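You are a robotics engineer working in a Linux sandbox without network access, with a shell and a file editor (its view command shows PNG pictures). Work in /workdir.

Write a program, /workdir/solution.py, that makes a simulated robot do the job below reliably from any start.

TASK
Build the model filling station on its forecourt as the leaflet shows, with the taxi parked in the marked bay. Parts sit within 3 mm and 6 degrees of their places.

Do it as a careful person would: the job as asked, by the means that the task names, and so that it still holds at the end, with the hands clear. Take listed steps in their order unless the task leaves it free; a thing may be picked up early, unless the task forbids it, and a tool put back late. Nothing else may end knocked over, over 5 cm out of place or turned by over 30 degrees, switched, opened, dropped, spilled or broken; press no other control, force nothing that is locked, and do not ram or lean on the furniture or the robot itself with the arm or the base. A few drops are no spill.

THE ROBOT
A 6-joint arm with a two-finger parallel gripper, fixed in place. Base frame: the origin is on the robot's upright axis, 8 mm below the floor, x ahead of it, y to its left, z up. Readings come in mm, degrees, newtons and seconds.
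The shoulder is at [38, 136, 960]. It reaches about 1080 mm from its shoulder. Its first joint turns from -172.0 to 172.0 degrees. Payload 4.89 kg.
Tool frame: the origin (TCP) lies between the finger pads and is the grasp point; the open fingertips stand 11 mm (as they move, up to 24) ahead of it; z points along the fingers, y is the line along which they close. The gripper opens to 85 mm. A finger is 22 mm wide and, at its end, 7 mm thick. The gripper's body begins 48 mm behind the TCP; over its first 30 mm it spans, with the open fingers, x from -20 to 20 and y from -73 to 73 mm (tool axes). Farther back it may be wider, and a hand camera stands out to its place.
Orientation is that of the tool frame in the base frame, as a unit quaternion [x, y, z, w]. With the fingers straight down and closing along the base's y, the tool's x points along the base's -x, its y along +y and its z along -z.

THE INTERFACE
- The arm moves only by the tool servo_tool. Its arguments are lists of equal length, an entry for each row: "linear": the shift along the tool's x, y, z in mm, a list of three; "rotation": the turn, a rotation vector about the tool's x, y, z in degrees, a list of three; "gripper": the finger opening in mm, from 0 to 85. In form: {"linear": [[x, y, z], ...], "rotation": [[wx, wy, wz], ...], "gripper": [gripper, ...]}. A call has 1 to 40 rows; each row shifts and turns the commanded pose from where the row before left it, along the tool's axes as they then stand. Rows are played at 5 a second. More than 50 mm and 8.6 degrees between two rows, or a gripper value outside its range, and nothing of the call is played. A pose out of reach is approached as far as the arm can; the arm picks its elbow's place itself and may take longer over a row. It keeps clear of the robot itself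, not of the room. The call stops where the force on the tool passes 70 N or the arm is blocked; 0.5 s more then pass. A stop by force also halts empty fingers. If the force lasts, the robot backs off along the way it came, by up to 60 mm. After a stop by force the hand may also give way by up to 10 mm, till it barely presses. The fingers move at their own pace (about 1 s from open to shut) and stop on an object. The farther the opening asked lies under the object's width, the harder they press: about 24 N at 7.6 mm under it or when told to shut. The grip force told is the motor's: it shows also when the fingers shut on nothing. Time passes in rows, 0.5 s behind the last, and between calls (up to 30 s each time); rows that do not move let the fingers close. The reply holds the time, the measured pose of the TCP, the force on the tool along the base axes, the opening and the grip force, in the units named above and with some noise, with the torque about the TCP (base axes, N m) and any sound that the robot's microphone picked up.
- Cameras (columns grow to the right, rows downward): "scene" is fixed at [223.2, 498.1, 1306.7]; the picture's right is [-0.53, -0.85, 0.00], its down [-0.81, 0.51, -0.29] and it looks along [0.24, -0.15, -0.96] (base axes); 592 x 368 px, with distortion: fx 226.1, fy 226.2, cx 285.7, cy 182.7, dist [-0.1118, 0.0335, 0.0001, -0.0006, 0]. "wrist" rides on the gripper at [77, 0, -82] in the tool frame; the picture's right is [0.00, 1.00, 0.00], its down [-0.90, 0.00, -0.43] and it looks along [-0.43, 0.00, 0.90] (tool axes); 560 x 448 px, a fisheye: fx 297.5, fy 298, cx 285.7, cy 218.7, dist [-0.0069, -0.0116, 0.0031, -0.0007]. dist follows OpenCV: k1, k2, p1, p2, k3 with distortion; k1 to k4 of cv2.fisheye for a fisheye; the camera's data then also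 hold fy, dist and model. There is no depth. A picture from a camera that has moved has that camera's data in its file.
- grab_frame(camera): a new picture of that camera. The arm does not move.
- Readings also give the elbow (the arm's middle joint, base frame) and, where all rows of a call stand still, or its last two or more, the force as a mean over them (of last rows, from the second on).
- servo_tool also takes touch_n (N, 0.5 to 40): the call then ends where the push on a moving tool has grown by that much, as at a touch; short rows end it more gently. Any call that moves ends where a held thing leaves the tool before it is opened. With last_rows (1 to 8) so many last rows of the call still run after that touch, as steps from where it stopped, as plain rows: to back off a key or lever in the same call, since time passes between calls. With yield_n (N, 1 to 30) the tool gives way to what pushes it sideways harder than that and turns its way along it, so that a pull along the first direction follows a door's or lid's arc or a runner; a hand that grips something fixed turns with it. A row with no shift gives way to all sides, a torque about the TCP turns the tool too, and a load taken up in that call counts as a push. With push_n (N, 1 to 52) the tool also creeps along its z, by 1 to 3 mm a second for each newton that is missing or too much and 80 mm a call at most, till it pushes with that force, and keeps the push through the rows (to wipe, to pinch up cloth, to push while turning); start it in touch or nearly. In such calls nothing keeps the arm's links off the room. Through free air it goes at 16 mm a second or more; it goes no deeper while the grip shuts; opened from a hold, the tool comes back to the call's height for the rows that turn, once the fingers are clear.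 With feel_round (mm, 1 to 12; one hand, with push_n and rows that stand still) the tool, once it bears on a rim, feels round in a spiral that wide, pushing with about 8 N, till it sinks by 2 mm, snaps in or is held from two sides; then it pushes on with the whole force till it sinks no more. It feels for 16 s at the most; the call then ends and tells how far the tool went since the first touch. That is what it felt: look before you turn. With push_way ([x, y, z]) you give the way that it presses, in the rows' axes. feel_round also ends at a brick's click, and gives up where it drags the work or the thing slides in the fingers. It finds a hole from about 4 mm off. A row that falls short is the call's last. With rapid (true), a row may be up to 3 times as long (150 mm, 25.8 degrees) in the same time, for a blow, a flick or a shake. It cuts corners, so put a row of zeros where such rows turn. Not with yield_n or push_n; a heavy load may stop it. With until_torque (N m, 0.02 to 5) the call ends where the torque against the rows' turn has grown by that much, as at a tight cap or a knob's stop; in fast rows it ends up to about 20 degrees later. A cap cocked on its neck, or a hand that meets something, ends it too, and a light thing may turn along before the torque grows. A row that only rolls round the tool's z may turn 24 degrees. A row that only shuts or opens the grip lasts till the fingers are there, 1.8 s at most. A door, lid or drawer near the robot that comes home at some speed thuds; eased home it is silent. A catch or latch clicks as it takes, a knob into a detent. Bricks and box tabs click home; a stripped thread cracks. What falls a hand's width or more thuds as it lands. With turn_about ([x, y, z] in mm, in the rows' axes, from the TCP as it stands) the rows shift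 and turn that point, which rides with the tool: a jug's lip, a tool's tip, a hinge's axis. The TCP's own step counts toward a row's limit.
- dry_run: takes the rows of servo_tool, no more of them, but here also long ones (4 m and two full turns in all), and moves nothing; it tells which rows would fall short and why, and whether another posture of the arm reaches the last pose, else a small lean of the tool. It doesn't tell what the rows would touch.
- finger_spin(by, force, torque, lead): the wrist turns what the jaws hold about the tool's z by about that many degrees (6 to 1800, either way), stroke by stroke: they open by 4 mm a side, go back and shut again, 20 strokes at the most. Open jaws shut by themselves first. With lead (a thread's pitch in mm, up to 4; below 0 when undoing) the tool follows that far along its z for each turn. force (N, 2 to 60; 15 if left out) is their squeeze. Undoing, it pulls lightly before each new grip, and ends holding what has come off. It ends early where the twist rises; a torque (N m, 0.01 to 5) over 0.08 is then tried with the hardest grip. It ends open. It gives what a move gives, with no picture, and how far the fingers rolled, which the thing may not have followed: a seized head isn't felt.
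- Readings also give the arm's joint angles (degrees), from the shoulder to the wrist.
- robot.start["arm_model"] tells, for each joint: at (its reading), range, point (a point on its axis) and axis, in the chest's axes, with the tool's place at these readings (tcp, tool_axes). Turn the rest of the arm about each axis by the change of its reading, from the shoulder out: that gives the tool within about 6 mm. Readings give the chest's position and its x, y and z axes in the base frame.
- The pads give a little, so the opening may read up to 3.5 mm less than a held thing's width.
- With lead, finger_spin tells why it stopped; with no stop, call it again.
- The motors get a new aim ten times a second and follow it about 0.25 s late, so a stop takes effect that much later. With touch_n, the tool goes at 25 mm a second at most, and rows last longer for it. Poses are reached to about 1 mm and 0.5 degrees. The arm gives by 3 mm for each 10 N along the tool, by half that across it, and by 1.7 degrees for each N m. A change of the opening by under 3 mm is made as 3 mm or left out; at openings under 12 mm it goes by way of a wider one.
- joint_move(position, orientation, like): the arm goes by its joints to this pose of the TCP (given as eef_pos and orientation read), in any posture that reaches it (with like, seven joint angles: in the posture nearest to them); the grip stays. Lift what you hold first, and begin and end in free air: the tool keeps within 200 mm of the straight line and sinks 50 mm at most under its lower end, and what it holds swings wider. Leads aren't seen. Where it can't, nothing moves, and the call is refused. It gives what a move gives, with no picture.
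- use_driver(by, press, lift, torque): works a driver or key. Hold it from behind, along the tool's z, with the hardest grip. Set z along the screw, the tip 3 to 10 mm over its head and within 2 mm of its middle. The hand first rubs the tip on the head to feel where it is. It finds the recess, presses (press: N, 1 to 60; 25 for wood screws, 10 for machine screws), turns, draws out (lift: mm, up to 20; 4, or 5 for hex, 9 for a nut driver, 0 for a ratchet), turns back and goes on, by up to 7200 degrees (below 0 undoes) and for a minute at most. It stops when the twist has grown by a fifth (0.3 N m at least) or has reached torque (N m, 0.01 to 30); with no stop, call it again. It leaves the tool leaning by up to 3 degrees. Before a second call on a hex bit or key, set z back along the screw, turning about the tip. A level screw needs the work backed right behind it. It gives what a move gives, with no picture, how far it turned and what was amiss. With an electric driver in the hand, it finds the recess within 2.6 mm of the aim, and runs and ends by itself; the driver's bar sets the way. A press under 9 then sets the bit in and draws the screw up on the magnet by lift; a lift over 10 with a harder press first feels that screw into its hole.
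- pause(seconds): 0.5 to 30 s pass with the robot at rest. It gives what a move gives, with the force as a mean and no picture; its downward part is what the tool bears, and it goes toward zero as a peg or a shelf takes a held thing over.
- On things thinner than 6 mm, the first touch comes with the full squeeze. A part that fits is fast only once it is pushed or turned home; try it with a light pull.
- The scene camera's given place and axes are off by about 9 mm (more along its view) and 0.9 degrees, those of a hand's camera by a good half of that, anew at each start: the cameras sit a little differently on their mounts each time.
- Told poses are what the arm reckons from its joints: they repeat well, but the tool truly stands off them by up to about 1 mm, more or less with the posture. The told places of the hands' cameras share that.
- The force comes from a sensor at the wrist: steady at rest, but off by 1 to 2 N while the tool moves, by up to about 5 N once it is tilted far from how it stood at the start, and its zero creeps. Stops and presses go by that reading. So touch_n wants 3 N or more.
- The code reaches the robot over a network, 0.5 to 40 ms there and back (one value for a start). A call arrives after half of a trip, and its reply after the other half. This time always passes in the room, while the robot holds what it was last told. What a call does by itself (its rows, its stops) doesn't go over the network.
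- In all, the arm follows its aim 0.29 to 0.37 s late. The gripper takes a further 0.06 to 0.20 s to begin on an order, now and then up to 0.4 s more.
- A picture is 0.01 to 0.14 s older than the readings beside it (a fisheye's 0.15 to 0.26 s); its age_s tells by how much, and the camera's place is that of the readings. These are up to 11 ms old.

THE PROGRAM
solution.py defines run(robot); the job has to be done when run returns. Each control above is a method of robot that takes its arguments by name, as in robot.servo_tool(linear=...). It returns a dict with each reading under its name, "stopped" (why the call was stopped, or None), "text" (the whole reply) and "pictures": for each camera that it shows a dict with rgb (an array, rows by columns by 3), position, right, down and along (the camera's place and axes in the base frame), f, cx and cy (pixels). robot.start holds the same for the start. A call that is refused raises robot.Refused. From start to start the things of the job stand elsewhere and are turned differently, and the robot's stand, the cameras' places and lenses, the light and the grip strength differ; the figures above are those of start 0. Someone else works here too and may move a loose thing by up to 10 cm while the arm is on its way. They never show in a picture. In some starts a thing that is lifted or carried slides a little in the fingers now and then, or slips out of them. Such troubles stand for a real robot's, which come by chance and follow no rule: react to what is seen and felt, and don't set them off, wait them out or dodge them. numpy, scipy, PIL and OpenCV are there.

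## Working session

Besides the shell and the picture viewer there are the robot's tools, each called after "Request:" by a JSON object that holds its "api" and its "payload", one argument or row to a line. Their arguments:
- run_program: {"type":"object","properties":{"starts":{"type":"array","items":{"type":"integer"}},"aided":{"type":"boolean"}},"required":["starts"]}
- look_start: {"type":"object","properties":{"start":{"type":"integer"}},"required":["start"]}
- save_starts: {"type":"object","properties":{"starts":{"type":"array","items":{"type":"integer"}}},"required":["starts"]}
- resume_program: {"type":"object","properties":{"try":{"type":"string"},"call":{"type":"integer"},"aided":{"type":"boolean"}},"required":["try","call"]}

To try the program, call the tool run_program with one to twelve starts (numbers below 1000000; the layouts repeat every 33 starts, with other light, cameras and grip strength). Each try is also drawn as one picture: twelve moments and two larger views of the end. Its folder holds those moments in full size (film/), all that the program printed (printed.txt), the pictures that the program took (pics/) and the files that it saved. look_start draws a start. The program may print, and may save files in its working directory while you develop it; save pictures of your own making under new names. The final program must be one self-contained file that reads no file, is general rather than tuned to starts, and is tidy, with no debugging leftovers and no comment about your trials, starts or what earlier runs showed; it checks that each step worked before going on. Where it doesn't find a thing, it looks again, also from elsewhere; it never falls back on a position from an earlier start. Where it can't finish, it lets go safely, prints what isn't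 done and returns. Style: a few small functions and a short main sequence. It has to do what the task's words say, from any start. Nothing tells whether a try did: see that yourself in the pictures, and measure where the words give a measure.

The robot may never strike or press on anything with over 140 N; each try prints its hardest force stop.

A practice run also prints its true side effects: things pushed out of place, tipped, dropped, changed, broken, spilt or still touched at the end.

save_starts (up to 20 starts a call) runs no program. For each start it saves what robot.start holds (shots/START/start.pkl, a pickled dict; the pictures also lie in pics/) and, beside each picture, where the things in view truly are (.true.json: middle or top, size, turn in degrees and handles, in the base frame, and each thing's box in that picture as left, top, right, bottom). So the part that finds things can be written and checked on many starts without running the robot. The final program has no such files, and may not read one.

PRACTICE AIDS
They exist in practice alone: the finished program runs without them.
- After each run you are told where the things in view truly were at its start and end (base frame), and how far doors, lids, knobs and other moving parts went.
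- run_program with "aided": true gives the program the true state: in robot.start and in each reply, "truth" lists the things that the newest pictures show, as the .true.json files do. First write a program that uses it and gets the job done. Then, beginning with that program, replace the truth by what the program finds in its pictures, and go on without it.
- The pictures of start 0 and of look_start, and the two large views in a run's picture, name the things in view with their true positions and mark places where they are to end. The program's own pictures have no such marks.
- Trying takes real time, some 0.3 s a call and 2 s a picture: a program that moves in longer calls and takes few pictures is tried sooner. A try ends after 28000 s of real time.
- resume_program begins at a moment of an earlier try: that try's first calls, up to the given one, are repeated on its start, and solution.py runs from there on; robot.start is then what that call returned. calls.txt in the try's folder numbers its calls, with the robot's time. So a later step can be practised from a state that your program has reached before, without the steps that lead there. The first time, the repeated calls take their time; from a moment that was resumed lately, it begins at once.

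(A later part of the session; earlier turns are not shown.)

```bash
cd /workdir && cat src/c_vision.py src/d_arm.py
```

```text
# ---------------------------------------------------------------- pictures

def tool_pose(reading):
    return frame(Rotation.from_quat(reading["orientation"]), reading["eef_pos"])


def camera_pose(picture):
    axes = np.array([picture["right"], picture["down"], picture["along"]]).T
    return frame(Rotation.from_matrix(axes), picture["position"])


def sample(image, pixels):
    """Bilinear look-up of an (n, m, 2) array of pixel places."""
    return cv2.remap(image, pixels.astype(np.float32), None, cv2.INTER_LINEAR)


class View:
    """A picture of the hand camera with the poses of the tool and of the camera."""

    def __init__(self, picture, tool, opening, mount, gains):
        self.picture, self.tool, self.opening, self.mount = picture, tool, opening, mount
        self.rgb = cv2.GaussianBlur(picture["rgb"].astype(np.float32), (0, 0), 0.7)
        self.gains, self.maps = gains, {}

    @property
    def camera(self):
        return self.tool @ self.mount

    def project(self, points):
        """Pixels of points given in the camera's frame."""
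        p, (x, y, z) = self.picture, np.moveaxis(points, -1, 0)
        k1, k2, k3, k4 = map(float, p["dist"][:4])
        radius = np.sqrt(x * x + y * y + 1e-9)
        angle = np.minimum(np.arctan2(radius, z), 1.5)
        square = angle * angle
        scale = angle * (1 + square * (k1 + square * (k2 + square * (k3 + square * k4)))) / radius
        return np.stack([x * scale * p["f"] + p["cx"], y * scale * p["fy"] + p["cy"]], -1)

    def shows(self, points, screens=()):
        """Which points (camera frame) are in the picture, hidden by neither the gripper nor a screen."""
        pixels, size = self.project(points), np.array(self.rgb.shape[1::-1])
        seen = ((pixels > 6) & (pixels < size - 7)).all(1) & (unit(points)[:, 2] > 0.58)
        for shape, place in [(hand_shape(round(self.opening), 1.5, False), self.tool), *screens]:
            T = inv(place) @ self.camera
            passing = seen & (norm(np.cross(unit(points), carry(inv(T), shape.middle)), axis=1) < shape.radius)
            seen[passing] = shape.cast(T[:3, 3], carry(T, points[passing]))[0] > 0
        return seen

    def likeness(self, colour):
        """For each pixel, from 0 to 1, how well it fits one of the palette's colours."""
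        if colour not in self.maps:
            r, g, b = np.log(self.rgb * self.gains + 20).transpose(2, 0, 1)
            ranges = zip((r - g, (r + g) / 2 - b, (r + g + b) / 3), PALETTE[COLOURS[colour]][1:], (0.05, 0.07, 0.2))
            excess = sum(((x - np.clip(x, *limits)) / soft) ** 2 for x, limits, soft in ranges)
            self.maps[colour] = cv2.GaussianBlur(np.exp(-excess).astype(np.float32), (0, 0), 0.7)
        return self.maps[colour]


# ---------------------------------------------------------------- measuring by edges

Edges = namedtuple("Edges", "points pixels normals weights")
Fit = namedtuple("Fit", "values spread support")


def find_edges(view, shape, T, reach, screens=()):
    """Seeks each visible edge of a shape within reach pixels; T is its pose in the camera's frame."""
    points, across, before, after = shape.outline(inv(T)[:3, 3], 1500)
    keep = view.shows(carry(T, points), screens)
    points, across, before, after = points[keep], across[keep], before[keep], after[keep]
    pixels = view.project(carry(T, points))
    if not len(points):
        return Edges(points, pixels, pixels, np.zeros(0))
    normals = unit(view.project(carry(T, points + 0.1 * across)) - pixels)
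    offsets = np.arange(-reach - 1, reach + 1.1, 0.5)
    line = pixels[:, None] + offsets[:, None] * normals[:, None]
    lanes = np.array([sample(view.rgb, line + k * normals[:, None, ::-1] * [1, -1]) for k in (-1, 0, 1)])
    change = (lanes[:, :, 2:] - lanes[:, :, :-2]).mean(0)
    strength = norm(change, axis=2)
    parallel = norm(lanes[2] - lanes[0], axis=2)[:, 1:-1] < 0.5 * strength + 1
    expected = (RGB[after] - RGB[before]) * ((before != BACKDROP) & (after != BACKDROP))[:, None]
    right_way = (change * expected[:, None]).sum(2) >= 0
    left, middle, right = strength[:, :-2], strength[:, 1:-1], strength[:, 2:]
    peaks = (middle >= left) & (middle > right) & (middle > 4) & (right_way & parallel)[:, 1:-1]
    merit = peaks * middle * np.exp(-(offsets[2:-2] / reach) ** 2)
    best = np.arange(len(points)), merit.argmax(1)
    fraction = 0.5 * (left - right)[best] / np.minimum((left + right - 2 * middle)[best], -1e-3)
    shift = offsets[2:-2][best[1]] + 0.5 * np.clip(fraction, -1, 1)
    crisp = np.where((before == BEVELLED) | (after == BEVELLED), 0.1, 1)
    return Edges(points, pixels + shift[:, None] * normals, normals, crisp * peaks[best] * np.minimum(middle[best] / 18, 1))


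def fit(shape, views, placing, slack, reaches=(5, 3, 2), screens=()):
    """Fits the numbers that placing(values, view) turns into a shape's pose in a view's camera.

    They start at zero and are believed to lie within slack of it. The support is the share
    of the edges that were found where the result puts them.
    """
    values, belief = np.zeros(len(slack)), np.diag(1 / np.square(slack))
    for reach in reaches:
        found = [find_edges(v, shape, placing(values, v), reach, screens) for v in views]
        strength = np.concatenate([e.weights for e in found])

        def misses(x):
            return np.concatenate([((v.project(carry(placing(x, v), e.points)) - e.pixels) * e.normals).sum(1)
                                   for v, e in zip(views, found)])

        start = misses(values)
        slopes = np.array([misses(values + step) - start for step in 0.01 * np.eye(len(values))]).T / 0.01
        step = np.zeros(len(values))
        for scale in np.geomspace(reach, reach / 4, 8):
            weights = strength / (1 + ((start + slopes @ step) / scale) ** 2)
            normal = slopes.T * weights @ slopes + belief
            step = -np.linalg.solve(normal, slopes.T * weights @ start + belief @ values)
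        values = values + step
    support = ((abs(misses(values)) < 1.2) & (strength > 0)).sum() / max(len(strength), 20)
    return Fit(values, np.sqrt(np.diag(inv(normal))), support)


LEVEL = [10, 10, 1.5, 0.01, 0.01, 10]


def measure(shape, place, views, slack=LEVEL, **options):
    """Refines the pose of something that stands still; slack is along and about the base's axes."""
    pivot = pose(*carry(place, shape.middle))

    def moved(values):
        return pivot @ motion(values) @ inv(pivot) @ place

    result = fit(shape, views, lambda values, view: inv(view.camera) @ moved(values), slack, **options)
    return moved(result.values), result.support


def calibrate(views, court):
    """The camera's true mount and the forecourt's pose, from views of it from several sides."""
    result = fit(FORECOURT, views, lambda x, view: inv(view.camera @ motion(x[6:])) @ court @ motion(x),
                 [20, 20, 20, 0.05, 0.05, 5, 4, 4, 4, 0.6, 0.6, 0.6], reaches=(12, 8, 5, 3, 2, 2))
    return views[0].mount @ motion(result.values[6:]), court @ motion(result.values), result.support


# ---------------------------------------------------------------- searching by colour

UPRIGHT = [(0, 0)]
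TUMBLED = [(0, 90), (0, -90), (90, 0), (0, 180)]
RESTING, LEANING = (0.01, (5, 3, 2), 1), (15, (12, 8, 5, 3, 2), 0.9)


def colour_match(view, shape, place, shifts=np.zeros((1, 3)), screens=()):
    """How well a view's colours fit a shape at each shift from place, and the share of it in sight."""
    points, colours, weights = shape.stencil((inv(place) @ view.camera)[:3, 3])
    points = carry(inv(view.camera) @ place, points)
    weights = weights * view.shows(points, screens)
    pixels = view.project(np.float32(points) + np.float32(shifts @ view.camera[:3, :3])[:, None])
    total = sum(sample(view.likeness(c), pixels[:, colours == c]) @ weights[colours == c] for c in set(colours))
    share = weights[weights > 0].sum()
    return total / max(share, 0.7), share


def quality(shape, place, views, screens=()):
    """How surely a shape stands at place, by colours and edges together; None if no view shows it."""
    marks = []
    for view in views:
        match, share = colour_match(view, shape, place, screens=screens)
        if share > 0.45:
            T = inv(view.camera) @ place
            edges = find_edges(view, shape, T, 3, screens)
            hits = edges.weights * (norm(view.project(carry(T, edges.points)) - edges.pixels, axis=1) < 1.3)
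            marks.append((match[0] * max(share, 0.7) / share * (hits > 0).sum() / max(len(hits), 1), share / norm(T[:3, 3]) ** 2))
    return np.average([m for m, _ in marks], weights=[w for _, w in marks]) if marks else None


def likely_spots(view, shape, spots, rest):
    """The spots where the view shows one of the shape's colours, with its first colour close by."""
    middles = carry(inv(view.camera), spots + carry(rest, shape.middle))
    seen = view.shows(middles)
    if not seen.any():
        return spots[seen]
    at = tuple(view.project(middles[seen]).round().astype(int).T[::-1])
    span = int(2 * shape.radius * view.picture["f"] / np.percentile(norm(middles[seen], axis=1), 20))
    covered = cv2.dilate(np.max([view.likeness(c) for c in set(shape.colours)], axis=0), np.ones((5, 5)))
    nearby = cv2.dilate(view.likeness(shape.colours[0]), np.ones((span, span)))
    return spots[seen][(covered[at] > 0.5) & (nearby[at] > 0.6)]


def candidates(view, shape, spots, tumble, screens):
    """The best few poses of a shape that rests over one of the spots, by one view's colours."""
    rest, period = shape.resting(*tumble), 360 if any(tumble) else shape.period
    spots = likely_spots(view, shape, spots, rest)

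    def scores(group, yaws):
        return np.array([colour_match(view, shape, pose(*group.mean(0), yaw) @ rest, group - group.mean(0))[0]
                         for yaw in yaws])

    rough, tiles = np.zeros(len(spots)), np.floor(spots[:, :2] / 80)
    for tile in np.unique(tiles, axis=0):
        inside = (tiles == tile).all(1)
        rough[inside] = scores(spots[inside], range(0, period, 45)).max(0)
    for other, place in screens:
        rough[other.distance(carry(inv(place), spots + carry(rest, shape.middle))) < 6] = 0
    found, yaws = [], np.arange(0, period, np.clip(450 // shape.radius, 6, 15))
    while len(found) < 6 and rough.max(initial=0) > 0.15:
        away = norm(spots - spots[rough.argmax()], axis=1)
        group = spots[away < 10 + shape.radius / 3]
        fine = scores(group, yaws)
        turn, spot = np.unravel_index(fine.argmax(), fine.shape)
        found.append((fine.max(), pose(*group[spot], yaws[turn]) @ rest))
        rough[away < 10 + shape.radius / 3] = 0
    found.sort(key=lambda entry: -entry[0])
    return [place for score, place in found if score > 0.25 and not overlaps(shape, place, screens)][:3]


def overlaps(shape, place, others):
    """Whether a shape at place would stand in the same room as one of the others."""
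    points = carry(place, (thinned(shape.points, 40) + shape.middle) / 2)
    return any((other.distance(carry(inv(T), points)) < 3).mean() > 0.3 for other, T in others)


def search(shape, views, spots, tumbles, screens):
    """Poses in which a shape seems to rest over the spots, each with its quality."""
    found = []
    for view, tumble in product(views, tumbles):
        for rough in candidates(view, shape, spots, tumble, screens):
            for lean, reaches, trust in (RESTING, LEANING)[:len(tumbles)]:
                place, _ = measure(shape, rough, views, [8, 8, 3, lean, lean, 10], reaches=reaches, screens=screens)
                afloat = np.clip(abs(shape.bottom(place) - shape.bottom(rough)) - 2, 0, 4)
                found.append(((quality(shape, place, views, screens) or 0) * (trust - 0.1 * any(tumble) - 0.05 * afloat), place))
    return found


def best(entries):
    """The entry with the highest first item."""
    return max(entries, key=lambda entry: entry[0])


def bare_ground(view, spots):
    """The spots at which a view shows the mat or a tray."""
    spots = spots[view.shows(carry(inv(view.camera), spots))]
    columns, rows = view.project(carry(inv(view.camera), spots)).round().astype(int).T
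    return spots[cv2.erode(view.likeness(COLOURS.index("ground")), np.ones((5, 5)))[rows, columns] > 0.8]


def area(place, xs, ys, step=3):
    return carry(place, [[x, y, 0] for x in np.arange(*xs, step) for y in np.arange(*ys, step)])


def spot_forecourt(view, centre, half=400, step=4):
    """A rough pose of the forecourt, by matching its plan to the view laid flat round centre."""
    def plan(size):
        u, v = np.meshgrid(*[np.arange(-size, size + 1, step)] * 2)
        return np.stack([u, v, np.full(u.shape, DECK)], -1)

    def tones(rgb):
        r, g, b = np.log(np.float32(rgb) + 20).transpose(2, 0, 1)
        return np.dstack([r - g, g - b, (r + g + b) / 8])

    flat = tones(sample(view.rgb, view.project(carry(inv(view.camera), plan(half) + centre))))
    colours = FORECOURT.cast(np.array([0, 0, 1e5]), plan(188).reshape(-1, 3))[1].reshape(plan(188).shape[:2])
    drawing, found = tones(np.vstack([RGB, MAT])[colours]), []
    for yaw in range(0, 360, 4):
        turned = rotate(drawing, -yaw, reshape=False, order=1, mode="nearest")
        _, score, _, corner = cv2.minMaxLoc(cv2.matchTemplate(flat, turned, cv2.TM_CCOEFF_NORMED))
        found.append((score, *(np.array(corner) * step + 188 - half + centre[:2]), centre[2], yaw))
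    return pose(*max(found)[1:])


def white_balance(view, court):
    """Channel gains that make the forecourt's asphalt grey."""
    pixels = view.project(carry(inv(view.camera), area(raised(court, DECK), (-130, 0), (-70, 30), 10)))
    asphalt = np.median(sample(view.rgb, pixels[None])[0], axis=0)
    return asphalt.mean() / asphalt


def mat_bearing(picture):
    """The rough bearing of the green mat from the robot, by a picture of the scene camera."""
    r, g, b = np.log(cv2.blur(picture["rgb"], (5, 5)) + 20.0).transpose(2, 0, 1)
    rows, columns = np.nonzero(cv2.erode(np.uint8((g > r + 0.1) & (g > b)), np.ones((5, 5))))
    if not len(rows):
        return bearing(picture["position"])
    ray = camera_pose(picture)[:3, :3] @ [np.median(columns) - picture["cx"], np.median(rows) - picture["cy"], picture["f"]]
    return bearing(picture["position"] + ray * (DESK_HEIGHT - picture["position"][2]) / ray[2])


# ---------------------------------------------------------------- the arm

SHOULDER = np.array([60, 0, 960])
STRETCH, WRIST_OFFSET, WRIST_LINK, HAND_LENGTH = 810, 134, 100, 242
DESK_HEIGHT = 740
WIDE = 85


class Trouble(Exception):
    """A step did not work."""


def upright_tool(point):
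    """The tool at a point with its fingers down and its last joint in the middle of its range."""
    ahead = (point - SHOULDER)[:2]
    return pose(*point, bearing(ahead) - np.degrees(np.arcsin(min(WRIST_OFFSET / norm(ahead), 1))), 180)


def wrist_joints(tool):
    """The places of the wrist's three joints, from the hand to the end of the forearm."""
    wrist = upright_tool(carry(tool, [0, 0, -HAND_LENGTH]))
    side = wrist[:3, 1]
    return np.cumsum([wrist[:3, 3], -WRIST_LINK * unit(np.cross(tool[:3, 2], side)), -WRIST_OFFSET * side], axis=0)


def wrist_turn(tool):
    """The rotation vector that leads from the upright tool to this one."""
    return between(upright_tool(carry(tool, [0, 0, -HAND_LENGTH])), tool)[3:]


def reachable(tool):
    return tool[2, 2] < -0.45 and 250 < norm(wrist_joints(tool)[2] - SHOULDER) < STRETCH and norm(wrist_turn(tool)) < 160


class Arm:
    """Moves the tool to poses, works the gripper and takes pictures with the hand camera."""

    def __init__(self, robot):
        self.robot, self.reading, self.jaws = robot, robot.start, WIDE
        self.aim, self.gains = tool_pose(robot.start), np.ones(3)
        self.mount = self.told_mount = inv(self.aim) @ camera_pose(robot.start["pictures"]["wrist"])

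    @property
    def tool(self):
        return tool_pose(self.reading)

    def play(self, rows, **options):
        """Sends rows of shift and turn; False if the arm was stopped."""
        for first in range(0, len(rows), 40):
            some = np.array(rows[first:first + 40])
            self.reading = self.robot.servo_tool(linear=some[:, :3].tolist(), rotation=some[:, 3:].tolist(),
                                                 gripper=[float(self.jaws)] * len(some), **options)
            if self.reading["stopped"]:
                note("   stop:", self.reading["stopped"], self.reading["contact_force"]) if "as was asked" not in self.reading["stopped"] else 0  #D
                self.aim = self.tool
                return False
        return True

    def move(self, *targets, pace=35, **options):
        """Goes straight from target to target, at pace mm a row."""
        rows = []
        for target, length in zip(targets, np.broadcast_to(pace, len(targets))):
            step = between(self.aim, target)
            count = int(max(norm(step[:3]) / length, norm(step[3:]) / 8)) + 1
            rows += [np.r_[step[:3] @ motion(step * n / count)[:3, :3], step[3:]] / count for n in range(count)]
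            self.aim = target
        return self.play(rows, **options)

    def settle(self, target, point, tolerance):
        """Brings a point that rides with the tool right to its place. The arm ignores short steps, hence the run-up."""
        for _ in range(5):
            self.move(target @ motion([2, 2, -3, 1, 1, 1]), target, target, target)
            miss = between(target, self.tool)
            if norm((carry(self.tool, point) - carry(target, point))[:2]) < tolerance and abs(miss[5]) < tolerance:
                break
            self.aim = self.aim @ motion(miss / 2)
        note("settled", _, miss)  #D

    def grip(self, opening):
        self.jaws = min(opening, WIDE)
        self.play(np.zeros((3, 6)))

    def snap(self):
        """A picture, once the arm has come to rest."""
        self.reading = self.robot.pause(seconds=0.8)
        self.aim = self.aim @ motion(between(self.aim, self.tool) / 5)
        picture = self.robot.grab_frame(camera="wrist")["pictures"]["wrist"]
        return View(picture, self.tool, self.reading["opening"], self.mount, self.gains)
```

```bash
cd /workdir && cat src/e_site.py
```

```text
# ---------------------------------------------------------------- the kit and the desk

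Grip = namedtuple("Grip", "centre width depth")
Hold = namedtuple("Hold", "tool width")
Move = namedtuple("Move", "hold goal final")


def pinch(width, z, depth=10, yaw=0, roll=0):
    """A grip across a part's y (before yaw and roll), with the fingertips depth beyond (0, 0, z)."""
    return Grip(pose(0, 0, z, yaw, roll=roll), width, depth)


LONG_GRIPS = [pinch(5, 53), pinch(62, 31, 2, roll=90)]
SHORT_GRIPS = [pinch(5, 50), pinch(55, 40, 2, yaw=90), pinch(62, 31, 2, roll=90)]
PUMP_GRIPS = [pinch(14, 25), pinch(20, 25, yaw=90), pinch(49, 25, roll=90)]

# Name, shape, seat on the forecourt, how deep it goes into its seat, and grips in order of preference.
LEAFLET = [
    ("shop counter", COUNTER, pose(SHOP_X, 52, DECK), 6, [pinch(14, 16, 8), pinch(40, 16, 8, yaw=90), pinch(30, 15, roll=90)]),
    ("window wall", WINDOW_WALL, pose(SHOP_X, SHOP_Y - 31, DECK), 54, LONG_GRIPS),
    ("long wall", LONG_WALL, pose(SHOP_X, SHOP_Y + 31, DECK), 54, LONG_GRIPS),
    ("left short wall", SHORT_WALL, pose(SHOP_X - 48, SHOP_Y, DECK, 90), 54, SHORT_GRIPS),
    ("right short wall", SHORT_WALL, pose(SHOP_X + 48, SHOP_Y, DECK, 90), 54, SHORT_GRIPS),
    ("roof", ROOF, pose(SHOP_X, SHOP_Y, DECK + 56), 6, [pinch(8, 23, 11), pinch(72, 23, yaw=90)]),
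    ("pump island", ISLAND, pose(ISLAND_X, ISLAND_Y, DECK), 6, [pinch(30, 4, 3.5)]),
    ("green pump", GREEN_PUMP, pose(ISLAND_X - 17, ISLAND_Y, DECK + 9), 6, PUMP_GRIPS),
    ("yellow pump", YELLOW_PUMP, pose(ISLAND_X + 17, ISLAND_Y, DECK + 9), 6, PUMP_GRIPS),
    ("left column", COLUMN, pose(ISLAND_X - 51, ISLAND_Y, DECK + 9), 7, [pinch(11, 52, 12)]),
    ("right column", COLUMN, pose(ISLAND_X + 51, ISLAND_Y, DECK + 9), 7, [pinch(11, 52, 12)]),
    ("canopy", CANOPY, pose(ISLAND_X, ISLAND_Y, DECK + 83), 6, [pinch(8, 19, 9), pinch(60, 19, 9, yaw=90)]),
    ("pole sign", SIGN, pose(-110, 68, DECK), 6, [pinch(8, 77, 13), pinch(34, 77, 13, yaw=90)]),
    ("taxi", TAXI, pose(BAY_X, BAY_Y, DECK), 0, [pinch(38, 14, 12)]),
]
HEADROOM = 135


class Part:
    def __init__(self, name, shape, seat, sink, grips):
        self.name, self.shape, self.seat, self.sink, self.grips = name, shape, seat, sink, grips
        self.place, self.leads, self.fitted, self.fumbles = None, [], False, 0


class Desk:
    """What is known of the work: the forecourt's pose, the mat's outline, the parts and what the hand holds."""

    def __init__(self, robot):
        self.arm, self.parts = Arm(robot), [Part(*entry) for entry in LEAFLET]
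        self.court = self.origin = pose(z=DESK_HEIGHT)
        self.held = self.hold = None
        self.mat, self.swing = np.zeros((0, 3)), 0

    def things(self, but=None):
        """Shape and pose of all that stands on the desk."""
        return [(FORECOURT, self.court)] + [
            (part.shape, self.court @ part.seat if part.fitted else part.place) for part in self.parts
            if part.place is not None and part not in (but, self.held)]

    def load(self, tool):
        """Shape and pose of what the hand holds, as a list."""
        return [(self.held.shape, tool @ inv(self.hold.tool))] if self.held else []

    def lifted(self, tool):
        """A tool pose raised so far that the hand and its load pass over everything."""
        bodies = [(hand_shape(self.arm.jaws), tool)] + self.load(tool)
        lowest = min(shape.bottom(place) for shape, place in bodies)
        return raised(tool, max(0, self.origin[2, 3] + HEADROOM - lowest))

    def travel(self, target):
        """Goes up, across and down to a pose, turning the wrist through the middle of its range."""
        ends = [np.r_[T[:3, 3], wrist_turn(T), carry(T, [0, 0, -HAND_LENGTH])] for T in (self.arm.aim, target)]
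        way = [pose(*step[:3] - step[6:]) @ upright_tool(step[6:]) @ motion([0, 0, 0, *step[3:6]])
               for step in np.linspace(*ends, 2 + int(norm(ends[1] - ends[0]) / 150))]
        if not self.arm.move(*map(self.lifted, way), target):
            raise Trouble(f"the arm was stopped on its way ({self.arm.reading['stopped']})")

    def look(self, point, distance, turn=0, pitch=28):
        """A picture of a point, from a side given by turn and pitch degrees off straight down."""
        heading, turn = bearing(point - SHOULDER), turn + self.swing
        if not self.held:
            self.arm.jaws = WIDE
        for lean, back in product(np.linspace(0, 1, 9), range(distance, 500, 10)):
            camera = pose(*point, heading + turn * (1 - lean / 2), 180 - pitch - 30 * lean) @ pose(z=-back, yaw=90)
            tool = camera @ inv(self.arm.told_mount)
            if reachable(tool) and np.allclose(self.lifted(tool), tool):
                self.travel(tool)
                return self.arm.snap()
        raise Trouble("it is too far away to be looked at")

    def clearance(self, shape, place, things):
        """The least gap between a shape and the mat, the leaflet behind the forecourt or one of the things."""
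        x, y, z = carry(inv(self.origin) @ place, shape.points).T
        gaps = [z.min() + 2, np.maximum(120 + 0.45 * z - y, abs(x) - 250).min()]
        for other, T in things:
            relative = inv(place) @ T
            if shape.distance(carry(relative, [other.middle]))[0] < other.radius + 10:
                gaps += [shape.distance(carry(relative, other.points)).min(),
                         other.distance(carry(inv(relative), shape.points)).min()]
        return min(gaps)


# ---------------------------------------------------------------- finding things

FAINT, LIKELY, SURE = 0.12, 0.22, 0.32


def check_forecourt(desk, view, guess, slack, **options):
    """Measures the forecourt near a guess in one picture; True if it is there."""
    before, desk.court = desk.court, guess
    court, support = measure(FORECOURT, guess, [view], slack, screens=desk.things()[1:] + desk.load(view.tool), **options)
    note("court", between(guess, court)[[0, 1, 2, 5]], support)  #D
    desk.court = court if support > 0.6 else before
    return support > 0.6


def sight_forecourt(desk, point, height_slack=0.3):
    """Seeks the forecourt in a picture taken from high over a point."""
    view = desk.look(point, 420)
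    return any(check_forecourt(desk, view, guess, [20, 20, height_slack, 0.01, 0.01, 5], reaches=(10, 6, 4, 2))
               for guess in (spot_forecourt(view, point), desk.court))


def find_forecourt(desk):
    """Finds the forecourt, and on it the hand camera's true mount and colour cast."""
    arm = desk.arm
    heading = mat_bearing(arm.robot.start["pictures"]["scene"])
    for turn in (0, 20, -20, 45, -45, 70, -70):
        if sight_forecourt(desk, carry(pose(yaw=heading + turn), [850, 0, DESK_HEIGHT]), 20):
            views = [desk.look(carry(desk.court, [0, -30, DECK]), *side)
                     for side in ((380, 0, 25), (230, 75, 35), (230, 0, 55), (230, -75, 35), (200, 0, 20))]
            mount, court, support = calibrate(views, desk.court)
            note("calibrated", support, between(arm.mount, mount))  #D
            if support > 0.6:
                arm.mount, arm.gains = mount, white_balance(views[-1], court)
                desk.court = desk.origin = court
                return
    raise Trouble("the forecourt was not found")


def floor_spots(desk, centre, half_width, half_depth):
    """Points on the mat round centre, at the height of what a part would rest on there."""
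    plane = pose(*centre[:2], desk.origin[2, 3] + 2, bearing(desk.origin[:3, 0]))
    spots = area(plane, (-half_width, half_width), (-half_depth, half_depth))
    spots[(abs(carry(inv(desk.court), spots))[:, :2] < [150, 100]).all(1), 2] += DECK - 2
    return spots[(spots[:, :2] @ desk.mat[:, :2].T + desk.mat[:, 2] < 0).all(1)]


def scan_mat(desk):
    """Pictures of the desk strip by strip, each set with the points of the mat that it covers."""
    strips = [(carry(desk.origin, [x, -110, 0]), [desk.look(carry(desk.origin, [x, y, 0]), 290, turn)
                                                  for y, turn in ((-220, -10), (-120, 35), (0, -20))])
              for x in (-330, 0, 330)]
    desk.mat = np.zeros((0, 3))
    ground = [bare_ground(view, floor_spots(desk, centre, 200, 290)) for centre, views in strips for view in views]
    desk.mat = ConvexHull(np.vstack(ground + [carry(desk.court, FORECOURT.corners)])[:, :2]).equations
    return [(views, floor_spots(desk, centre, 200, 290)) for centre, views in strips]


def survey(desk):
    """Notes where each loose part may be. Parts that are not seen standing are also sought lying down."""
    strips = scan_mat(desk)
    loose = sorted((part for part in desk.parts if not part.fitted), key=lambda part: -part.shape.radius)
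    for part in loose:
        part.place = None
    for (tumbles, least), part in product([(UPRIGHT, SURE), (UPRIGHT, LIKELY), (UPRIGHT + TUMBLED, FAINT)], loose):
        if part.place is None:
            found = [entry for views, spots in strips for entry in search(part.shape, views, spots, tumbles, desk.things())]
            part.leads = []
            for mark, place in sorted(found, key=lambda entry: -entry[0]):
                if mark > least and all(norm(between(place, lead)[:3]) > 60 for lead in part.leads):
                    part.leads.append(place)
            part.place = part.leads[0] if part.leads else None
            note("survey", part.name, np.sort([m for m, _ in found])[::-1][:5], error(desk, part))  #D


def inspect(desk, part, guess):
    """Looks closely at where a part is thought to be, and round about. Gives the pictures if it is there."""
    shape, screens = part.shape, desk.things(part)
    for _ in range(3):
        middle = carry(guess, shape.middle)
        views = [desk.look(middle, 180, turn, 30) for turn in (-40, 40)]
        guess, _ = measure(shape, guess, views, [3, 3, 3, 0.01, 0.01, 3], screens=screens)
        mark = quality(shape, guess, views, screens) or 0
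        half, tumbles = (15, UPRIGHT) if mark > SURE else (130, UPRIGHT + TUMBLED)
        found = search(shape, views, floor_spots(desk, middle, half, half), tumbles, screens)
        note("   searched", half, mark, np.sort([m for m, _ in found])[::-1][:5]); keep(desk, part, middle)  #D
        mark, guess = best([(mark, guess)] + [entry for entry in found if entry[0] > 1.1 * mark])
        note("inspect", part.name, np.array([mark]), _err(shape, guess))  #D
        if mark < FAINT:
            break
        if mark > LIKELY and norm(carry(guess, shape.middle) - middle) < 30:
            part.place = guess
            return views
    return None


def locate(desk, part):
    """Finds a part where it was last, or else anywhere on the mat. Gives close pictures of it."""
    views = part.place is not None and inspect(desk, part, part.place)
    if not views:
        survey(desk)
        views = next(filter(None, (inspect(desk, part, lead) for lead in part.leads[:3])), None)
    if not views:
        raise Trouble("it was not found")
    return views


def seats(desk, part):
    """The poses in which a part is in its seat."""
    return [desk.court @ part.seat @ pose(yaw=yaw) for yaw in range(0, 360, part.shape.period)]


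def is_seated(desk, part):
    misses = [between(seat, part.place) for seat in seats(desk, part)]
    note("seat miss", min(misses, key=norm)) if norm(misses[0][:3]) < 30 else 0  #D
    return any(norm(miss[:3]) < 2.5 and norm(miss[3:]) < (10 if part.shape is COLUMN else 5) for miss in misses)


# ---------------------------------------------------------------- planning holds

TILTS = [0, 15, -15, 30, -30, 45, -45, 60, -60]


def holds(part, grip, tilt, shallower):
    """The ways to take a part by one grip where it lies, with the tool tilted about the level line of its jaws."""
    floor, tip = part.shape.bottom(part.place), tip_length(grip.width)
    fingertips = list(product((-11, 11), (-grip.width / 2, grip.width / 2), [tip]))
    for turn, flip in product(range(0, 180, part.shape.period), (0, 180)):
        centre = part.place @ pose(yaw=turn) @ grip.centre
        if abs(centre[2, 1]) < 0.6:
            downward = bearing(-centre[2, [2, 0]])
            tool = centre @ pose(pitch=downward + tilt) @ pose(z=grip.depth - shallower - tip, yaw=flip)
            tool = raised(tool, max(0, floor + 0.5 - carry(tool, fingertips)[:, 2].min()))
            yield Hold(inv(part.place) @ tool, grip.width)


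def ease(desk, part, place, hold, play):
    """How freely the hand, open by play, holds a part at place; below 0 if it cannot."""
    tool = place @ hold.tool
    if not (reachable(tool) and reachable(raised(tool, desk.origin[2, 3] + HEADROOM - place[2, 3]))):
        return -1
    hand, others, joints = hand_shape(min(hold.width + play, WIDE)), desk.things(part), wrist_joints(tool)
    links = np.vstack([joints, np.linspace(joints[2], SHOULDER, 20)])
    if links[:, 2].min() < desk.origin[2, 3] + 90 or any(shape.distance(carry(inv(T), links)).min() < 55 for shape, T in others):
        return -1
    if desk.clearance(hand, tool, others + [(part.shape, place)]) < 0.5:
        return -1
    room = min(desk.clearance(hand, raised(tool, 5), others), 5)
    return 10 + room - norm(wrist_turn(tool)) / 40 - 6 * abs(tool[2, 1])


def plan(desk, part, goals, tilts, final=False):
    """Moves that take a part from where it lies to one of the goals, best first."""
    for tilt, grip, shallower in product(tilts, part.grips, (0, 4, 8)):
        options = []
        for hold in holds(part, grip, tilt, shallower):
            taking = ease(desk, part, part.place, hold, 14)
            for goal in goals if taking > 0 else []:
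                putting = ease(desk, part, goal, hold, 7)
                if putting > 0:
                    options.append((taking + putting - norm(between(part.place, goal)[3:]) / 40, Move(hold, goal, final)))
        if options:
            yield best(options)[1]


def spare_places(desk, part, attitude=np.eye(4)):
    """Poses of a part in an attitude, turned all ways, on free ground well within reach."""
    attitude = pose(*-carry(attitude, part.shape.middle)) @ attitude
    attitude = raised(attitude, -part.shape.bottom(attitude))
    spots = [desk.origin @ pose(0, -250), desk.origin @ pose(0, -180), desk.court @ pose(BAY_X, BAY_Y - 10, DECK)]
    places = [spot @ pose(yaw=yaw) @ attitude for spot in spots for yaw in range(0, 360, 30)]
    return [place for place in places if desk.clearance(part.shape, raised(place, 8), desk.things(part)) > 7]


def moves(desk, part):
    """Ways to get on with a part: into its seat, or else to a place from where that is easier."""
    yield from plan(desk, part, seats(desk, part), TILTS[:5], final=True)
    yield from plan(desk, part, spare_places(desk, part), TILTS)
    if part.grips is LONG_GRIPS:
        yield from plan(desk, part, spare_places(desk, part, pose(pitch=90)) + spare_places(desk, part, pose(pitch=-90)), TILTS)
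    length = 0 if part.grips is LONG_GRIPS else 2
    crosswise = [place for place in spare_places(desk, part, part.place) if abs(place[:3, length] @ desk.origin[:3, 1]) < 0.3]
    yield from plan(desk, part, crosswise, TILTS)


# ---------------------------------------------------------------- handling

def pick(desk, part, hold, views):
    """Takes a part, after a last look from just above it."""
    arm, tip = desk.arm, tip_length(hold.width)
    arm.jaws = min(hold.width + 14, WIDE)
    back = pose(z=part.shape.bottom(inv(hold.tool)) - tip - 8)
    desk.travel(part.place @ hold.tool @ back)
    view, screens = arm.snap(), desk.things(part)
    part.place, _ = measure(part.shape, part.place, views + [view], [2, 2, 2, 0.01, 0.01, 2], screens=screens)
    mark = quality(part.shape, part.place, [view], screens)
    note("last look", mark, error(desk, part))  #D
    if mark is not None and mark < FAINT:
        raise Trouble("it has been moved")
    tool = part.place @ hold.tool
    arm.settle(tool @ back, [0, 0, tip], 0.6)
    arm.move(*3 * [raised(tool, -0.5)], pace=3, touch_n=6)
    x, _, z, _, pitch, _ = between(tool, arm.tool)
    if z < -3:
        part.fumbles += 1
        arm.move(tool @ back, pace=10)
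        raise Trouble("the fingers met something")
    arm.grip(0)
    desk.held, desk.hold = part, Hold(hold.tool @ motion([x, 0, z, 0, pitch, 0]), hold.width)
    note("gripped", arm.reading["opening"], arm.reading["finger_force"], arm.reading["contact_force"], between(tool, arm.tool))  #D
    check_grip(desk)
    arm.move(raised(tool, 25), pace=5)
    check_grip(desk)


def is_holding(desk):
    return abs(desk.arm.reading["opening"] - desk.hold.width) < 3.5


def check_grip(desk):
    if not is_holding(desk):
        raise Trouble("it is not in the fingers")


def release(desk, place):
    """Lets go of the held part, which is then thought to be at place, and backs away from it."""
    arm = desk.arm
    arm.grip(max(desk.hold.width + 6, arm.reading["opening"] + 6, 13))
    desk.held.place, desk.held, desk.hold = place, None, None
    arm.move(arm.aim @ pose(z=-60), pace=10)
    arm.jaws = WIDE


def set_down(desk, place):
    """Stands the held part on free ground."""
    tool = place @ desk.hold.tool
    desk.travel(raised(tool, 25))
    desk.arm.move(raised(tool, -5), pace=1, touch_n=4)
    note("set down", between(tool, desk.arm.tool))  #D
    release(desk, place)


def ring(radius, count):
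    return [(radius * np.cos(angle), radius * np.sin(angle)) for angle in np.arange(count) * 2 * np.pi / count]


# Offsets at which a part is tried. The second misses on purpose, to feel how high a miss stands.
PROBES = [(0, 0), (0, 3.2), (0, 0)] + ring(0.9, 6) + ring(1.7, 10)


def insert(desk, seat):
    """Carries the held part over a seat (in the forecourt's frame), feels it down into it and lets go."""
    arm, sink = desk.arm, desk.held.sink

    def tool(height, x=0, y=0):
        return desk.court @ seat @ pose(x, y, height) @ desk.hold.tool

    desk.travel(desk.lifted(tool(sink + 12)))
    if not check_forecourt(desk, arm.snap(), desk.court, [1, 1, 0.3, 0.001, 0.001, 0.3]):
        if not sight_forecourt(desk, desk.court[:3, 3]):
            raise Trouble("the forecourt is not where it was")
    note("load", in_hand(desk))  #D
    desk.travel(tool(sink + 16))
    check_forecourt(desk, arm.snap(), desk.court, [1, 1, 0.3, 0.001, 0.001, 0.3])
    note("load", in_hand(desk))  #D
    home, highest = (1.8 if 0 < sink < 10 else 18), 0
    for x, y in PROBES:
        arm.settle(tool(max(sink, highest) + 12, x, y), inv(desk.hold.tool)[:3, 3], 0.35)
        heights = [sink - 3, 8, -4] if sink > 10 else [-4]
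        arm.move(*[tool(height, x, y) for height in heights], pace=[0.8, 4, 0.8][:len(heights)], touch_n=5)
        check_grip(desk)
        height = arm.tool[2, 3] - tool(0)[2, 3]
        note("probe", np.array([x, y]), between(tool(0, x, y), arm.tool), arm.reading["contact_force"], bool(arm.reading["stopped"]))  #D
        if height < max(home, highest - 0.6 * sink):
            return release(desk, desk.court @ seat)
        highest = max(highest, height)
        arm.move(tool(max(sink, highest) + 12, x, y), pace=5)
    raise Trouble("it does not go into its seat")


def free_hand(desk):
    """After a failed step, sets down what the hand holds, or notes where it fell."""
    if desk.held:
        desk.arm.grip(0)
        places = [(ease(desk, desk.held, place, desk.hold, 7), place) for place in spare_places(desk, desk.held, desk.held.place)]
        if is_holding(desk):
            with suppress(Trouble):
                set_down(desk, best([(0, desk.held.place)] + places)[1])
    if desk.held:
        place = desk.load(desk.arm.tool)[0][1]
        release(desk, raised(place, desk.origin[2, 3] - place[2, 3]))


def fit_part(desk, part):
    """Brings a part to its seat, until a close look shows that it sits there."""
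    swings = [-35, 35, 0, -20, 20, 0, -10, 10, 0]
    swings = swings[-globals().get("NSW", 9):]  #D
    desk.swing = swings.pop()
    for _ in range(14):
        try:
            views = locate(desk, part)
            part.fitted = is_seated(desk, part)
            if part.fitted:
                return
            options = list(islice(moves(desk, part), part.fumbles + 1))
            if not options:
                raise Trouble("there is no way to take it")
            hold, goal, final = options[-1]
            note("plan", final, hold.width, wrist_turn(part.place @ hold.tool), wrist_turn(goal @ hold.tool))  #D
            pick(desk, part, hold, views)
            part.fumbles = 0
            if final:
                insert(desk, inv(desk.court) @ goal)
            else:
                set_down(desk, goal)
        except Trouble as trouble:
            print(f"{part.name}: {trouble}")
            free_hand(desk)
            if not swings:
                break
            desk.swing = swings.pop()
    raise Trouble(f"the {part.name} could not be fitted")


# ---------------------------------------------------------------- sliding the forecourt

def shortfall(desk):
    """How far the forecourt has to come in for the upright hand to reach every seat."""
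    def in_reach(shift):
        return all(reachable(upright_tool(carry(desk.court, [*part.seat[:2, 3] - [0, shift], HEADROOM + 100])))
                   for part in desk.parts)

    return next((shift for shift in range(0, 120, 5) if in_reach(shift)), 120)


def slide_forecourt(desk, tool, shift, opening, closing):
    """Sets the fingers to the forecourt (tool is in its frame) and slides it along its own y."""
    arm = desk.arm
    arm.jaws = opening
    desk.travel(desk.court @ tool @ pose(z=-40))
    if arm.move(desk.court @ tool, pace=5, touch_n=6):
        arm.grip(closing)
        desk.court = desk.court @ pose(y=shift)
        arm.move(desk.court @ tool, desk.court @ tool, pace=5, touch_n=20)
        arm.grip(opening)
    arm.move(arm.aim @ pose(z=-40), pace=10)
    if not sight_forecourt(desk, desk.court[:3, 3]):
        raise Trouble("the forecourt was not found after sliding it")
    note("slid", shift, between(desk.origin, desk.court))  #D


def draw_forecourt_near(desk):
    """Pulls the forecourt in by a corner post while some seat is out of reach."""
    for _ in range(3):
        if shortfall(desk):
            slide_forecourt(desk, pose(SHOP_X - 48, SHOP_Y - 36, 68, 90, 165), -shortfall(desk) - 8, 40, 0)


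def push_forecourt_back(desk):
    """Pushes the forecourt by its front edge back to about where it stood."""
    shift = between(desk.court, desk.origin)[1]
    if shift > 30:
        slide_forecourt(desk, pose(0, -116, 18, 90, 180), shift, 80, 80)


def run(robot):
    desk = Desk(robot)
    *station, taxi = desk.parts
    try:
        find_forecourt(desk)
        survey(desk)
        draw_forecourt_near(desk)
        for part in station:
            fit_part(desk, part)
        push_forecourt_back(desk)
        fit_part(desk, taxi)
    except (Trouble, robot.Refused) as trouble:
        print(f"Stopped: {trouble}.")
        free_hand(desk)
    desk.arm.move(desk.lifted(desk.arm.aim))
    missing = [part.name for part in desk.parts if not part.fitted]
    print("Not done: " + ", ".join(missing) if missing else "The filling station is built and the taxi is parked.")
```

```bash
cd /workdir && ls dev runs && cat dev/harness.py && cat dev/lib.py && cat dev/s1.py dev/s2.py dev/p1.py dev/x2.py
```

```text
dev:
a1.py
a2.py
a3.py
a4.py
b1.py
ba0.py
base.py
c1.py
cache_009_start1.pkl
cache_009_start11.pkl
cache_009_start12.pkl
cache_009_start3.pkl
cache_009_start5.pkl
cache_009_start8.pkl
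cache_011_start3.pkl
cache_011_start40.pkl
cache_011_start46.pkl
cal.pkl
cam.py
col.pkl
d1.py
d2.py
dims.py
e1.py
e2.py
e3.py
e4.py
e5.py
h1.py
harness.py
hover.pkl
lib.py
m.png
m2.png
m3.png
meas.py
mont.py
mp.py
p.out
p1.py
p2.py
pos.pkl
q1.py
reach.py
s1.py
s2.py
s3.py
show.py
src_ctx2
t1.py
t2.py
t3.py
t4.py
t5.py
t6.py
t7.py
t8.py
v1.py
v2.py
x1.py
x2.py

runs:
002_start1
003_start0
004_start0
005_start0
006_start11
007_start1
007_start12
007_start14
007_start2
007_start3
007_start5
007_start6
007_start8
007_start9
008_start0
009_start1
009_start11
009_start12
009_start3
009_start5
009_start8
010_start1
011_start12
011_start3
011_start35
011_start37
011_start39
011_start40
011_start42
011_start43
011_start46
011_start47
011_start48
011_start8
012_start66
012_start67
012_start68
012_start70
012_start71
012_start72
012_start75
012_start77
012_start79
012_start80


import pickle, time, traceback
np.set_printoptions(suppress=True, precision=2, linewidth=200)
LOG, NOTES, TRUTH = [], [], {}
NAMES = {'shop counter':COUNTER,'long wall':LONG_WALL,'window wall':WINDOW_WALL,'short wall':SHORT_WALL,'shop roof':ROOF,'pump island':ISLAND,'green pump':GREEN_PUMP,'yellow pump':YELLOW_PUMP,'canopy column':COLUMN,'forecourt canopy':CANOPY,'pole sign':SIGN,'model taxi':TAXI}
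def note(*a):
    NOTES.append(f"[{len(LOG)}] " + " ".join(f"{x:.2f}" if isinstance(x, (float, np.floating)) else " ".join(str(x).split()) for x in a))
def _err(shape, place):
    if place is None: return None
    c = carry(place, shape.middle)
    T = [t for t in TRUTH.get('t') or [] if NAMES.get(t['name']) is shape]
    if not T: return ''
    t = min(T, key=lambda t: norm(c - t['centre']))
    return f"err{np.round(c - t['centre'], 1)} {(bearing(place[:3, 0]) - t['yaw'] - 90 * (t['name'] == 'short wall') + shape.period / 2) % shape.period - shape.period / 2:.1f} mytilt {np.degrees(np.arccos(min(1, place[2, 2]))):.0f} tilt {t['tilt']}"
KEPT = []
def keep(desk, part, middle): KEPT.append((len(LOG), part.name, middle, desk.court, desk.origin, desk.mat, desk.arm.mount, desk.arm.gains, [(p.place, p.fitted) for p in desk.parts]))
def error(desk, part): return _err(part.shape, part.place)
def in_hand(desk): return _err(desk.held.shape, desk.arm.tool @ inv(desk.hold.tool))
class Recorder:
    def __init__(s, robot): s.r, s.start, s.Refused = robot, robot.start, robot.Refused
    def __getattr__(s, name):
        def call(**kw):
            r = getattr(s.r, name)(**kw)
            k = dict(r); k['pictures'] = {c: {a: b for a, b in p.items() if a != 'rgb'} for c, p in (r.get('pictures') or {}).items()}
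            LOG.append((name, kw, k))
            if name == 'grab_frame': TRUTH['t'] = r.get('truth')
            return r
        return call
_run, _print = run, print
def print(*a):
    note("PRINT", *a); _print(*a)
def run(robot):
    t = time.process_time()
    try: _run(Recorder(robot))
    except Exception: print(traceback.format_exc()[-900:])
    finally:
        note("cpu", time.process_time() - t)
        if type(robot).__name__ != 'Replay':
            pickle.dump((robot.start, LOG), open('log.pkl', 'wb')); pickle.dump(KEPT, open('kept.pkl', 'wb')); open('notes.txt', 'w').write("\n".join(NOTES) + "\n")
import glob,pickle,json,time,sys
for f in sorted(glob.glob('/workdir/src/[a-e]*.py')): exec(compile(open(f).read(),f,'exec'))
from cam import grid
np.set_printoptions(suppress=True,precision=2,linewidth=170)
NOM=frame(Rotation.from_matrix([[6.4e-4,-.90262,-.43043],[1,6.1e-4,2.1e-4],[7e-5,-.43043,.90262]]),[76.84,.44,-81.08])
def views_of(run):
    S=pickle.load(open(f'/workdir/runs/{run}/shots.pkl','rb'))
    return [View(s,camera_pose(s)@inv(NOM),s['opening'],NOM,np.ones(3)) for s in S]
SH={'model forecourt':FORECOURT,'shop counter':COUNTER,'long wall':LONG_WALL,'window wall':WINDOW_WALL,'short wall':SHORT_WALL,'shop roof':ROOF,'pump island':ISLAND,'green pump':GREEN_PUMP,'yellow pump':YELLOW_PUMP,'canopy column':COLUMN,'forecourt canopy':CANOPY,'pole sign':SIGN,'model taxi':TAXI}
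def truth(s):
    T=json.load(open(f'/workdir/shots/{s}/pics/000_scene.true.json'))['things']
    return [(t['name'],pose(*t['centre'][:2],t['foot_top_z'][0],t['yaw']+90*(t['name']=='short wall'))) for t in T if t['name'] in SH]
def draw(v,shape,place,k=4,pad=15,screens=(),size=None,found=True):
    T=inv(v.camera)@place; e=find_edges(v,shape,T,2,[(s,inv(v.camera)@P) for s,P in screens])
    c=v.project(carry(T,shape.corners)); lo=np.clip(c.min(0)-pad,0,[550,440]).astype(int); hi=np.clip(c.max(0)+pad,lo+5,[560,448]).astype(int)
    if size: k=size/max(hi-lo)
    im=cv2.resize(v.picture['rgb'][lo[1]:hi[1],lo[0]:hi[0],::-1],None,fx=k,fy=k,interpolation=cv2.INTER_CUBIC)
    for p,q,w in zip(v.project(carry(T,e.points)),e.pixels,e.weights):
        ok=w>0 and norm(p-q)<1.2
        cv2.circle(im,tuple(np.round(((p-lo+.5)*k-.5)*8).astype(int).tolist()),8,(255,0,255) if ok else (0,0,255) if w>0 else (255,255,0),-1,cv2.LINE_AA,3)
    return np.ascontiguousarray(im[::-1,::-1])
def load_run(run):
    start,L=pickle.load(open(f'/workdir/runs/{run}/log.pkl','rb'))
    fs=sorted(glob.glob(f'/workdir/runs/{run}/pics/*_wrist.png'),key=lambda f:int(f.split('/')[-1].split('_')[0]))[1:]
    for f,(n,kw,r) in zip(fs,[l for l in L if l[0]=='grab_frame']): r['pictures']['wrist']['file']=f
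    return start,L
def pic_of(r):
    p=r['pictures']['wrist']; return dict(p,rgb=np.ascontiguousarray(cv2.imread(p['file'])[:,:,::-1]))
def show_calls(run,calls,n=4,k=.8):
    _,L=load_run(run); ims=[]
    for c in calls:
        im=cv2.resize(pic_of(L[c-1][2])['rgb'][::-1,::-1,::-1],None,fx=k,fy=k,interpolation=cv2.INTER_AREA); cv2.putText(im,f'{run} {c}',(5,20),0,.6,(0,255,255),2); ims.append(im)
    return ims
import os,re
def things_of(r):
    return [(t['name'],pose(*t['centre'][:2],t['foot_top_z'][0],t['yaw']+90*(t['name']=='short wall')),t['tilt']) for t in r.get('truth') or [] if t['name'] in SH]
def run_views(run):
    """all views of a run, calibrated, with .call and .truth"""
    st,L=load_run(run); told=inv(tool_pose(st))@camera_pose(st['pictures']['wrist']); V=[]
    for i,(n,kw,r) in enumerate(L):
        if n=='grab_frame':
            v=View(pic_of(r),tool_pose(L[i-1][2]),L[i-1][2]['opening'],told,np.ones(3)); v.call=i+1; v.truth=things_of(r); v.force=L[i-1][2]['finger_force']; V.append(v)
    f=f'/workdir/dev/cache_{run}.pkl'
    if not os.path.exists(f):
        c=int(re.search(r'\[(\d+)\] calibrated',open(f'/workdir/runs/{run}/notes.txt').read()).group(1))
        cv=[v for v in V if v.call<=c][-5:]
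        F=[P for n,P,_ in cv[0].truth if n=='model forecourt'][0]
        m,c,s=calibrate(cv,F); cv[-1].mount=m
        pickle.dump((m,c,white_balance(cv[-1],c),c[:3,3]-F[:3,3]),open(f,'wb'))
    m,c,g,off=pickle.load(open(f,'rb'))
    for v in V: v.mount=m; v.gains=g; v.truth=[(n,pose(*off)@P,t) for n,P,t in v.truth]
    return V,c
import re,sys,glob,numpy as np
from collections import defaultdict
D=defaultdict(lambda:defaultdict(list))
num=lambda s:[float(x) for x in re.findall(r'-?\d+\.?\d*',s)]
for f in sorted(glob.glob(f'/workdir/runs/{sys.argv[1]}/notes.txt')):
    for l in open(f):
        w=l.split()
        if len(w)<2: continue
        m=re.findall(r'\[([^\]]*)\]',l)
        if w[1]=='inspect': name=re.search(r'inspect (.*?) \[',l).group(1); D[name]['q'].append(max(num(m[1])))
        if w[1]=='last': 
            if w[3]!='None': D[name]['last'].append(float(w[3]))
            if len(m)>1: D[name]['errz'].append(num(m[1])[2])
        if w[1]=='gripped': D[name]['open'].append(float(w[2]))
        if w[1]=='probe': D[name]['miss'].append(-num(m[2])[2])
for k in sys.argv[2:]:
    print(k)
    for n in D: print('  %-17s'%n,' '.join('%.*f'%(2 if k in('q','last') else 1,x) for x in sorted(D[n][k])[:22]))
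import re,sys,glob,numpy as np
num=lambda s:[float(x) for x in re.findall(r'-?\d+\.?\d*',s)]
for f in sorted(glob.glob(f'/workdir/runs/{sys.argv[1]}/notes.txt')):
    out=[];pr=[];last=None
    for l in open(f):
        w=l.split(); m=re.findall(r'\[([^\]]*)\]',l)
        if len(w)<2: continue
        if w[1]=='inspect':
            if len(pr)>1: out.append(f"{name} probes {pr}")
            pr=[];name=re.search(r'inspect (.*?) \[',l).group(1)
        if w[1]=='load' and len(m)>1:
            e=num(m[1]); t=int(w[-1])
            if max(map(abs,e))>2.2 or t>1:
                s=f"{name} slid {e} t{t}"
                if last==name: out[-1]=s
                else: out.append(s)
                last=name
        if w[1]=='probe': pr.append(round(-num(m[2])[2],1)); last=None
        if w[1]=='PRINT' and 'is built' not in l: out.append(w[0]+' '.join(w[2:])[:75]); last=None
        if w[1]=='cpu': out.append(l.strip())
    print(f.split('/')[-2],' | '.join(out))
from lib import *
class R: pass
def mkdesk(s):
    r=R(); r.start=pickle.load(open(f'../shots/{s}/start.pkl','rb')); d=Desk(r); T=truth(s)
    d.court=d.origin=T[0][1]; T=T[1:]
    for p in d.parts:
        i=[i for i,(n,P) in enumerate(T) if SH[n] is p.shape]
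        if i: p.place=T.pop(i[0])[1]
    sf=shortfall(d); d.court=d.court@pose(y=-sf)
    return d,sf
def solve(d,p):
    out=[]
    for k in range(5):
        m=next(moves(d,p),None)
        if m is None: return out+['FAIL']
        t=lambda P:round(np.degrees(np.arccos(np.clip(-(P@m.hold.tool)[2,2],-1,1))))
        out.append(f"{m.hold.width}:{t(p.place)}/{t(m.goal)}"+('F' if m.final and norm(between(p.place,m.goal)[3:])>120 else ''))
        p.place=m.goal
        if m.final: return out
    return out+['LOOP']
if __name__=='__main__':
  for s in range(16):
    d,sf=mkdesk(s); o=[]; t=time.time()
    for p in d.parts:
        if p.name=='taxi' and sf>30: d.court=d.origin
        o.append('>'.join(solve(d,p)).replace(':0/0','') if p.place is not None else '?'); p.fitted=True
    print(s,sf,*o,round(time.time()-t,1))

NSW = 4
def _run(robot):
    global pick
    rng = np.random.default_rng(int(robot.start["pictures"]["scene"]["rgb"].sum()))
    desk, real, dropped = Desk(robot), pick, set()
    def pick(desk, part, hold, views):
        real(desk, part, hold, views)
        if part not in dropped:
            dropped.add(part); h = rng.uniform(10, 110); T = raised(desk.arm.aim, h); u = 0
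            if rng.random() < .3:
                u = rng.uniform(.1, .7); T = desk.lifted(pose(*u * ((desk.court @ part.seat)[:2, 3] - T[:2, 3])) @ T); desk.travel(T)
            desk.arm.move(T, T); desk.arm.grip(hold.width + 10); note("DROP", part.name, h, u)
            desk.arm.grip(0); desk.arm.grip(0)
            raise Trouble("test drop")
    find_forecourt(desk); survey(desk); draw_forecourt_near(desk)
    for part in desk.parts[:6] if rng.random() < .55 else desk.parts[6:]:
        try: fit_part(desk, part)
        except Trouble as t: print("FAILED", t)
```

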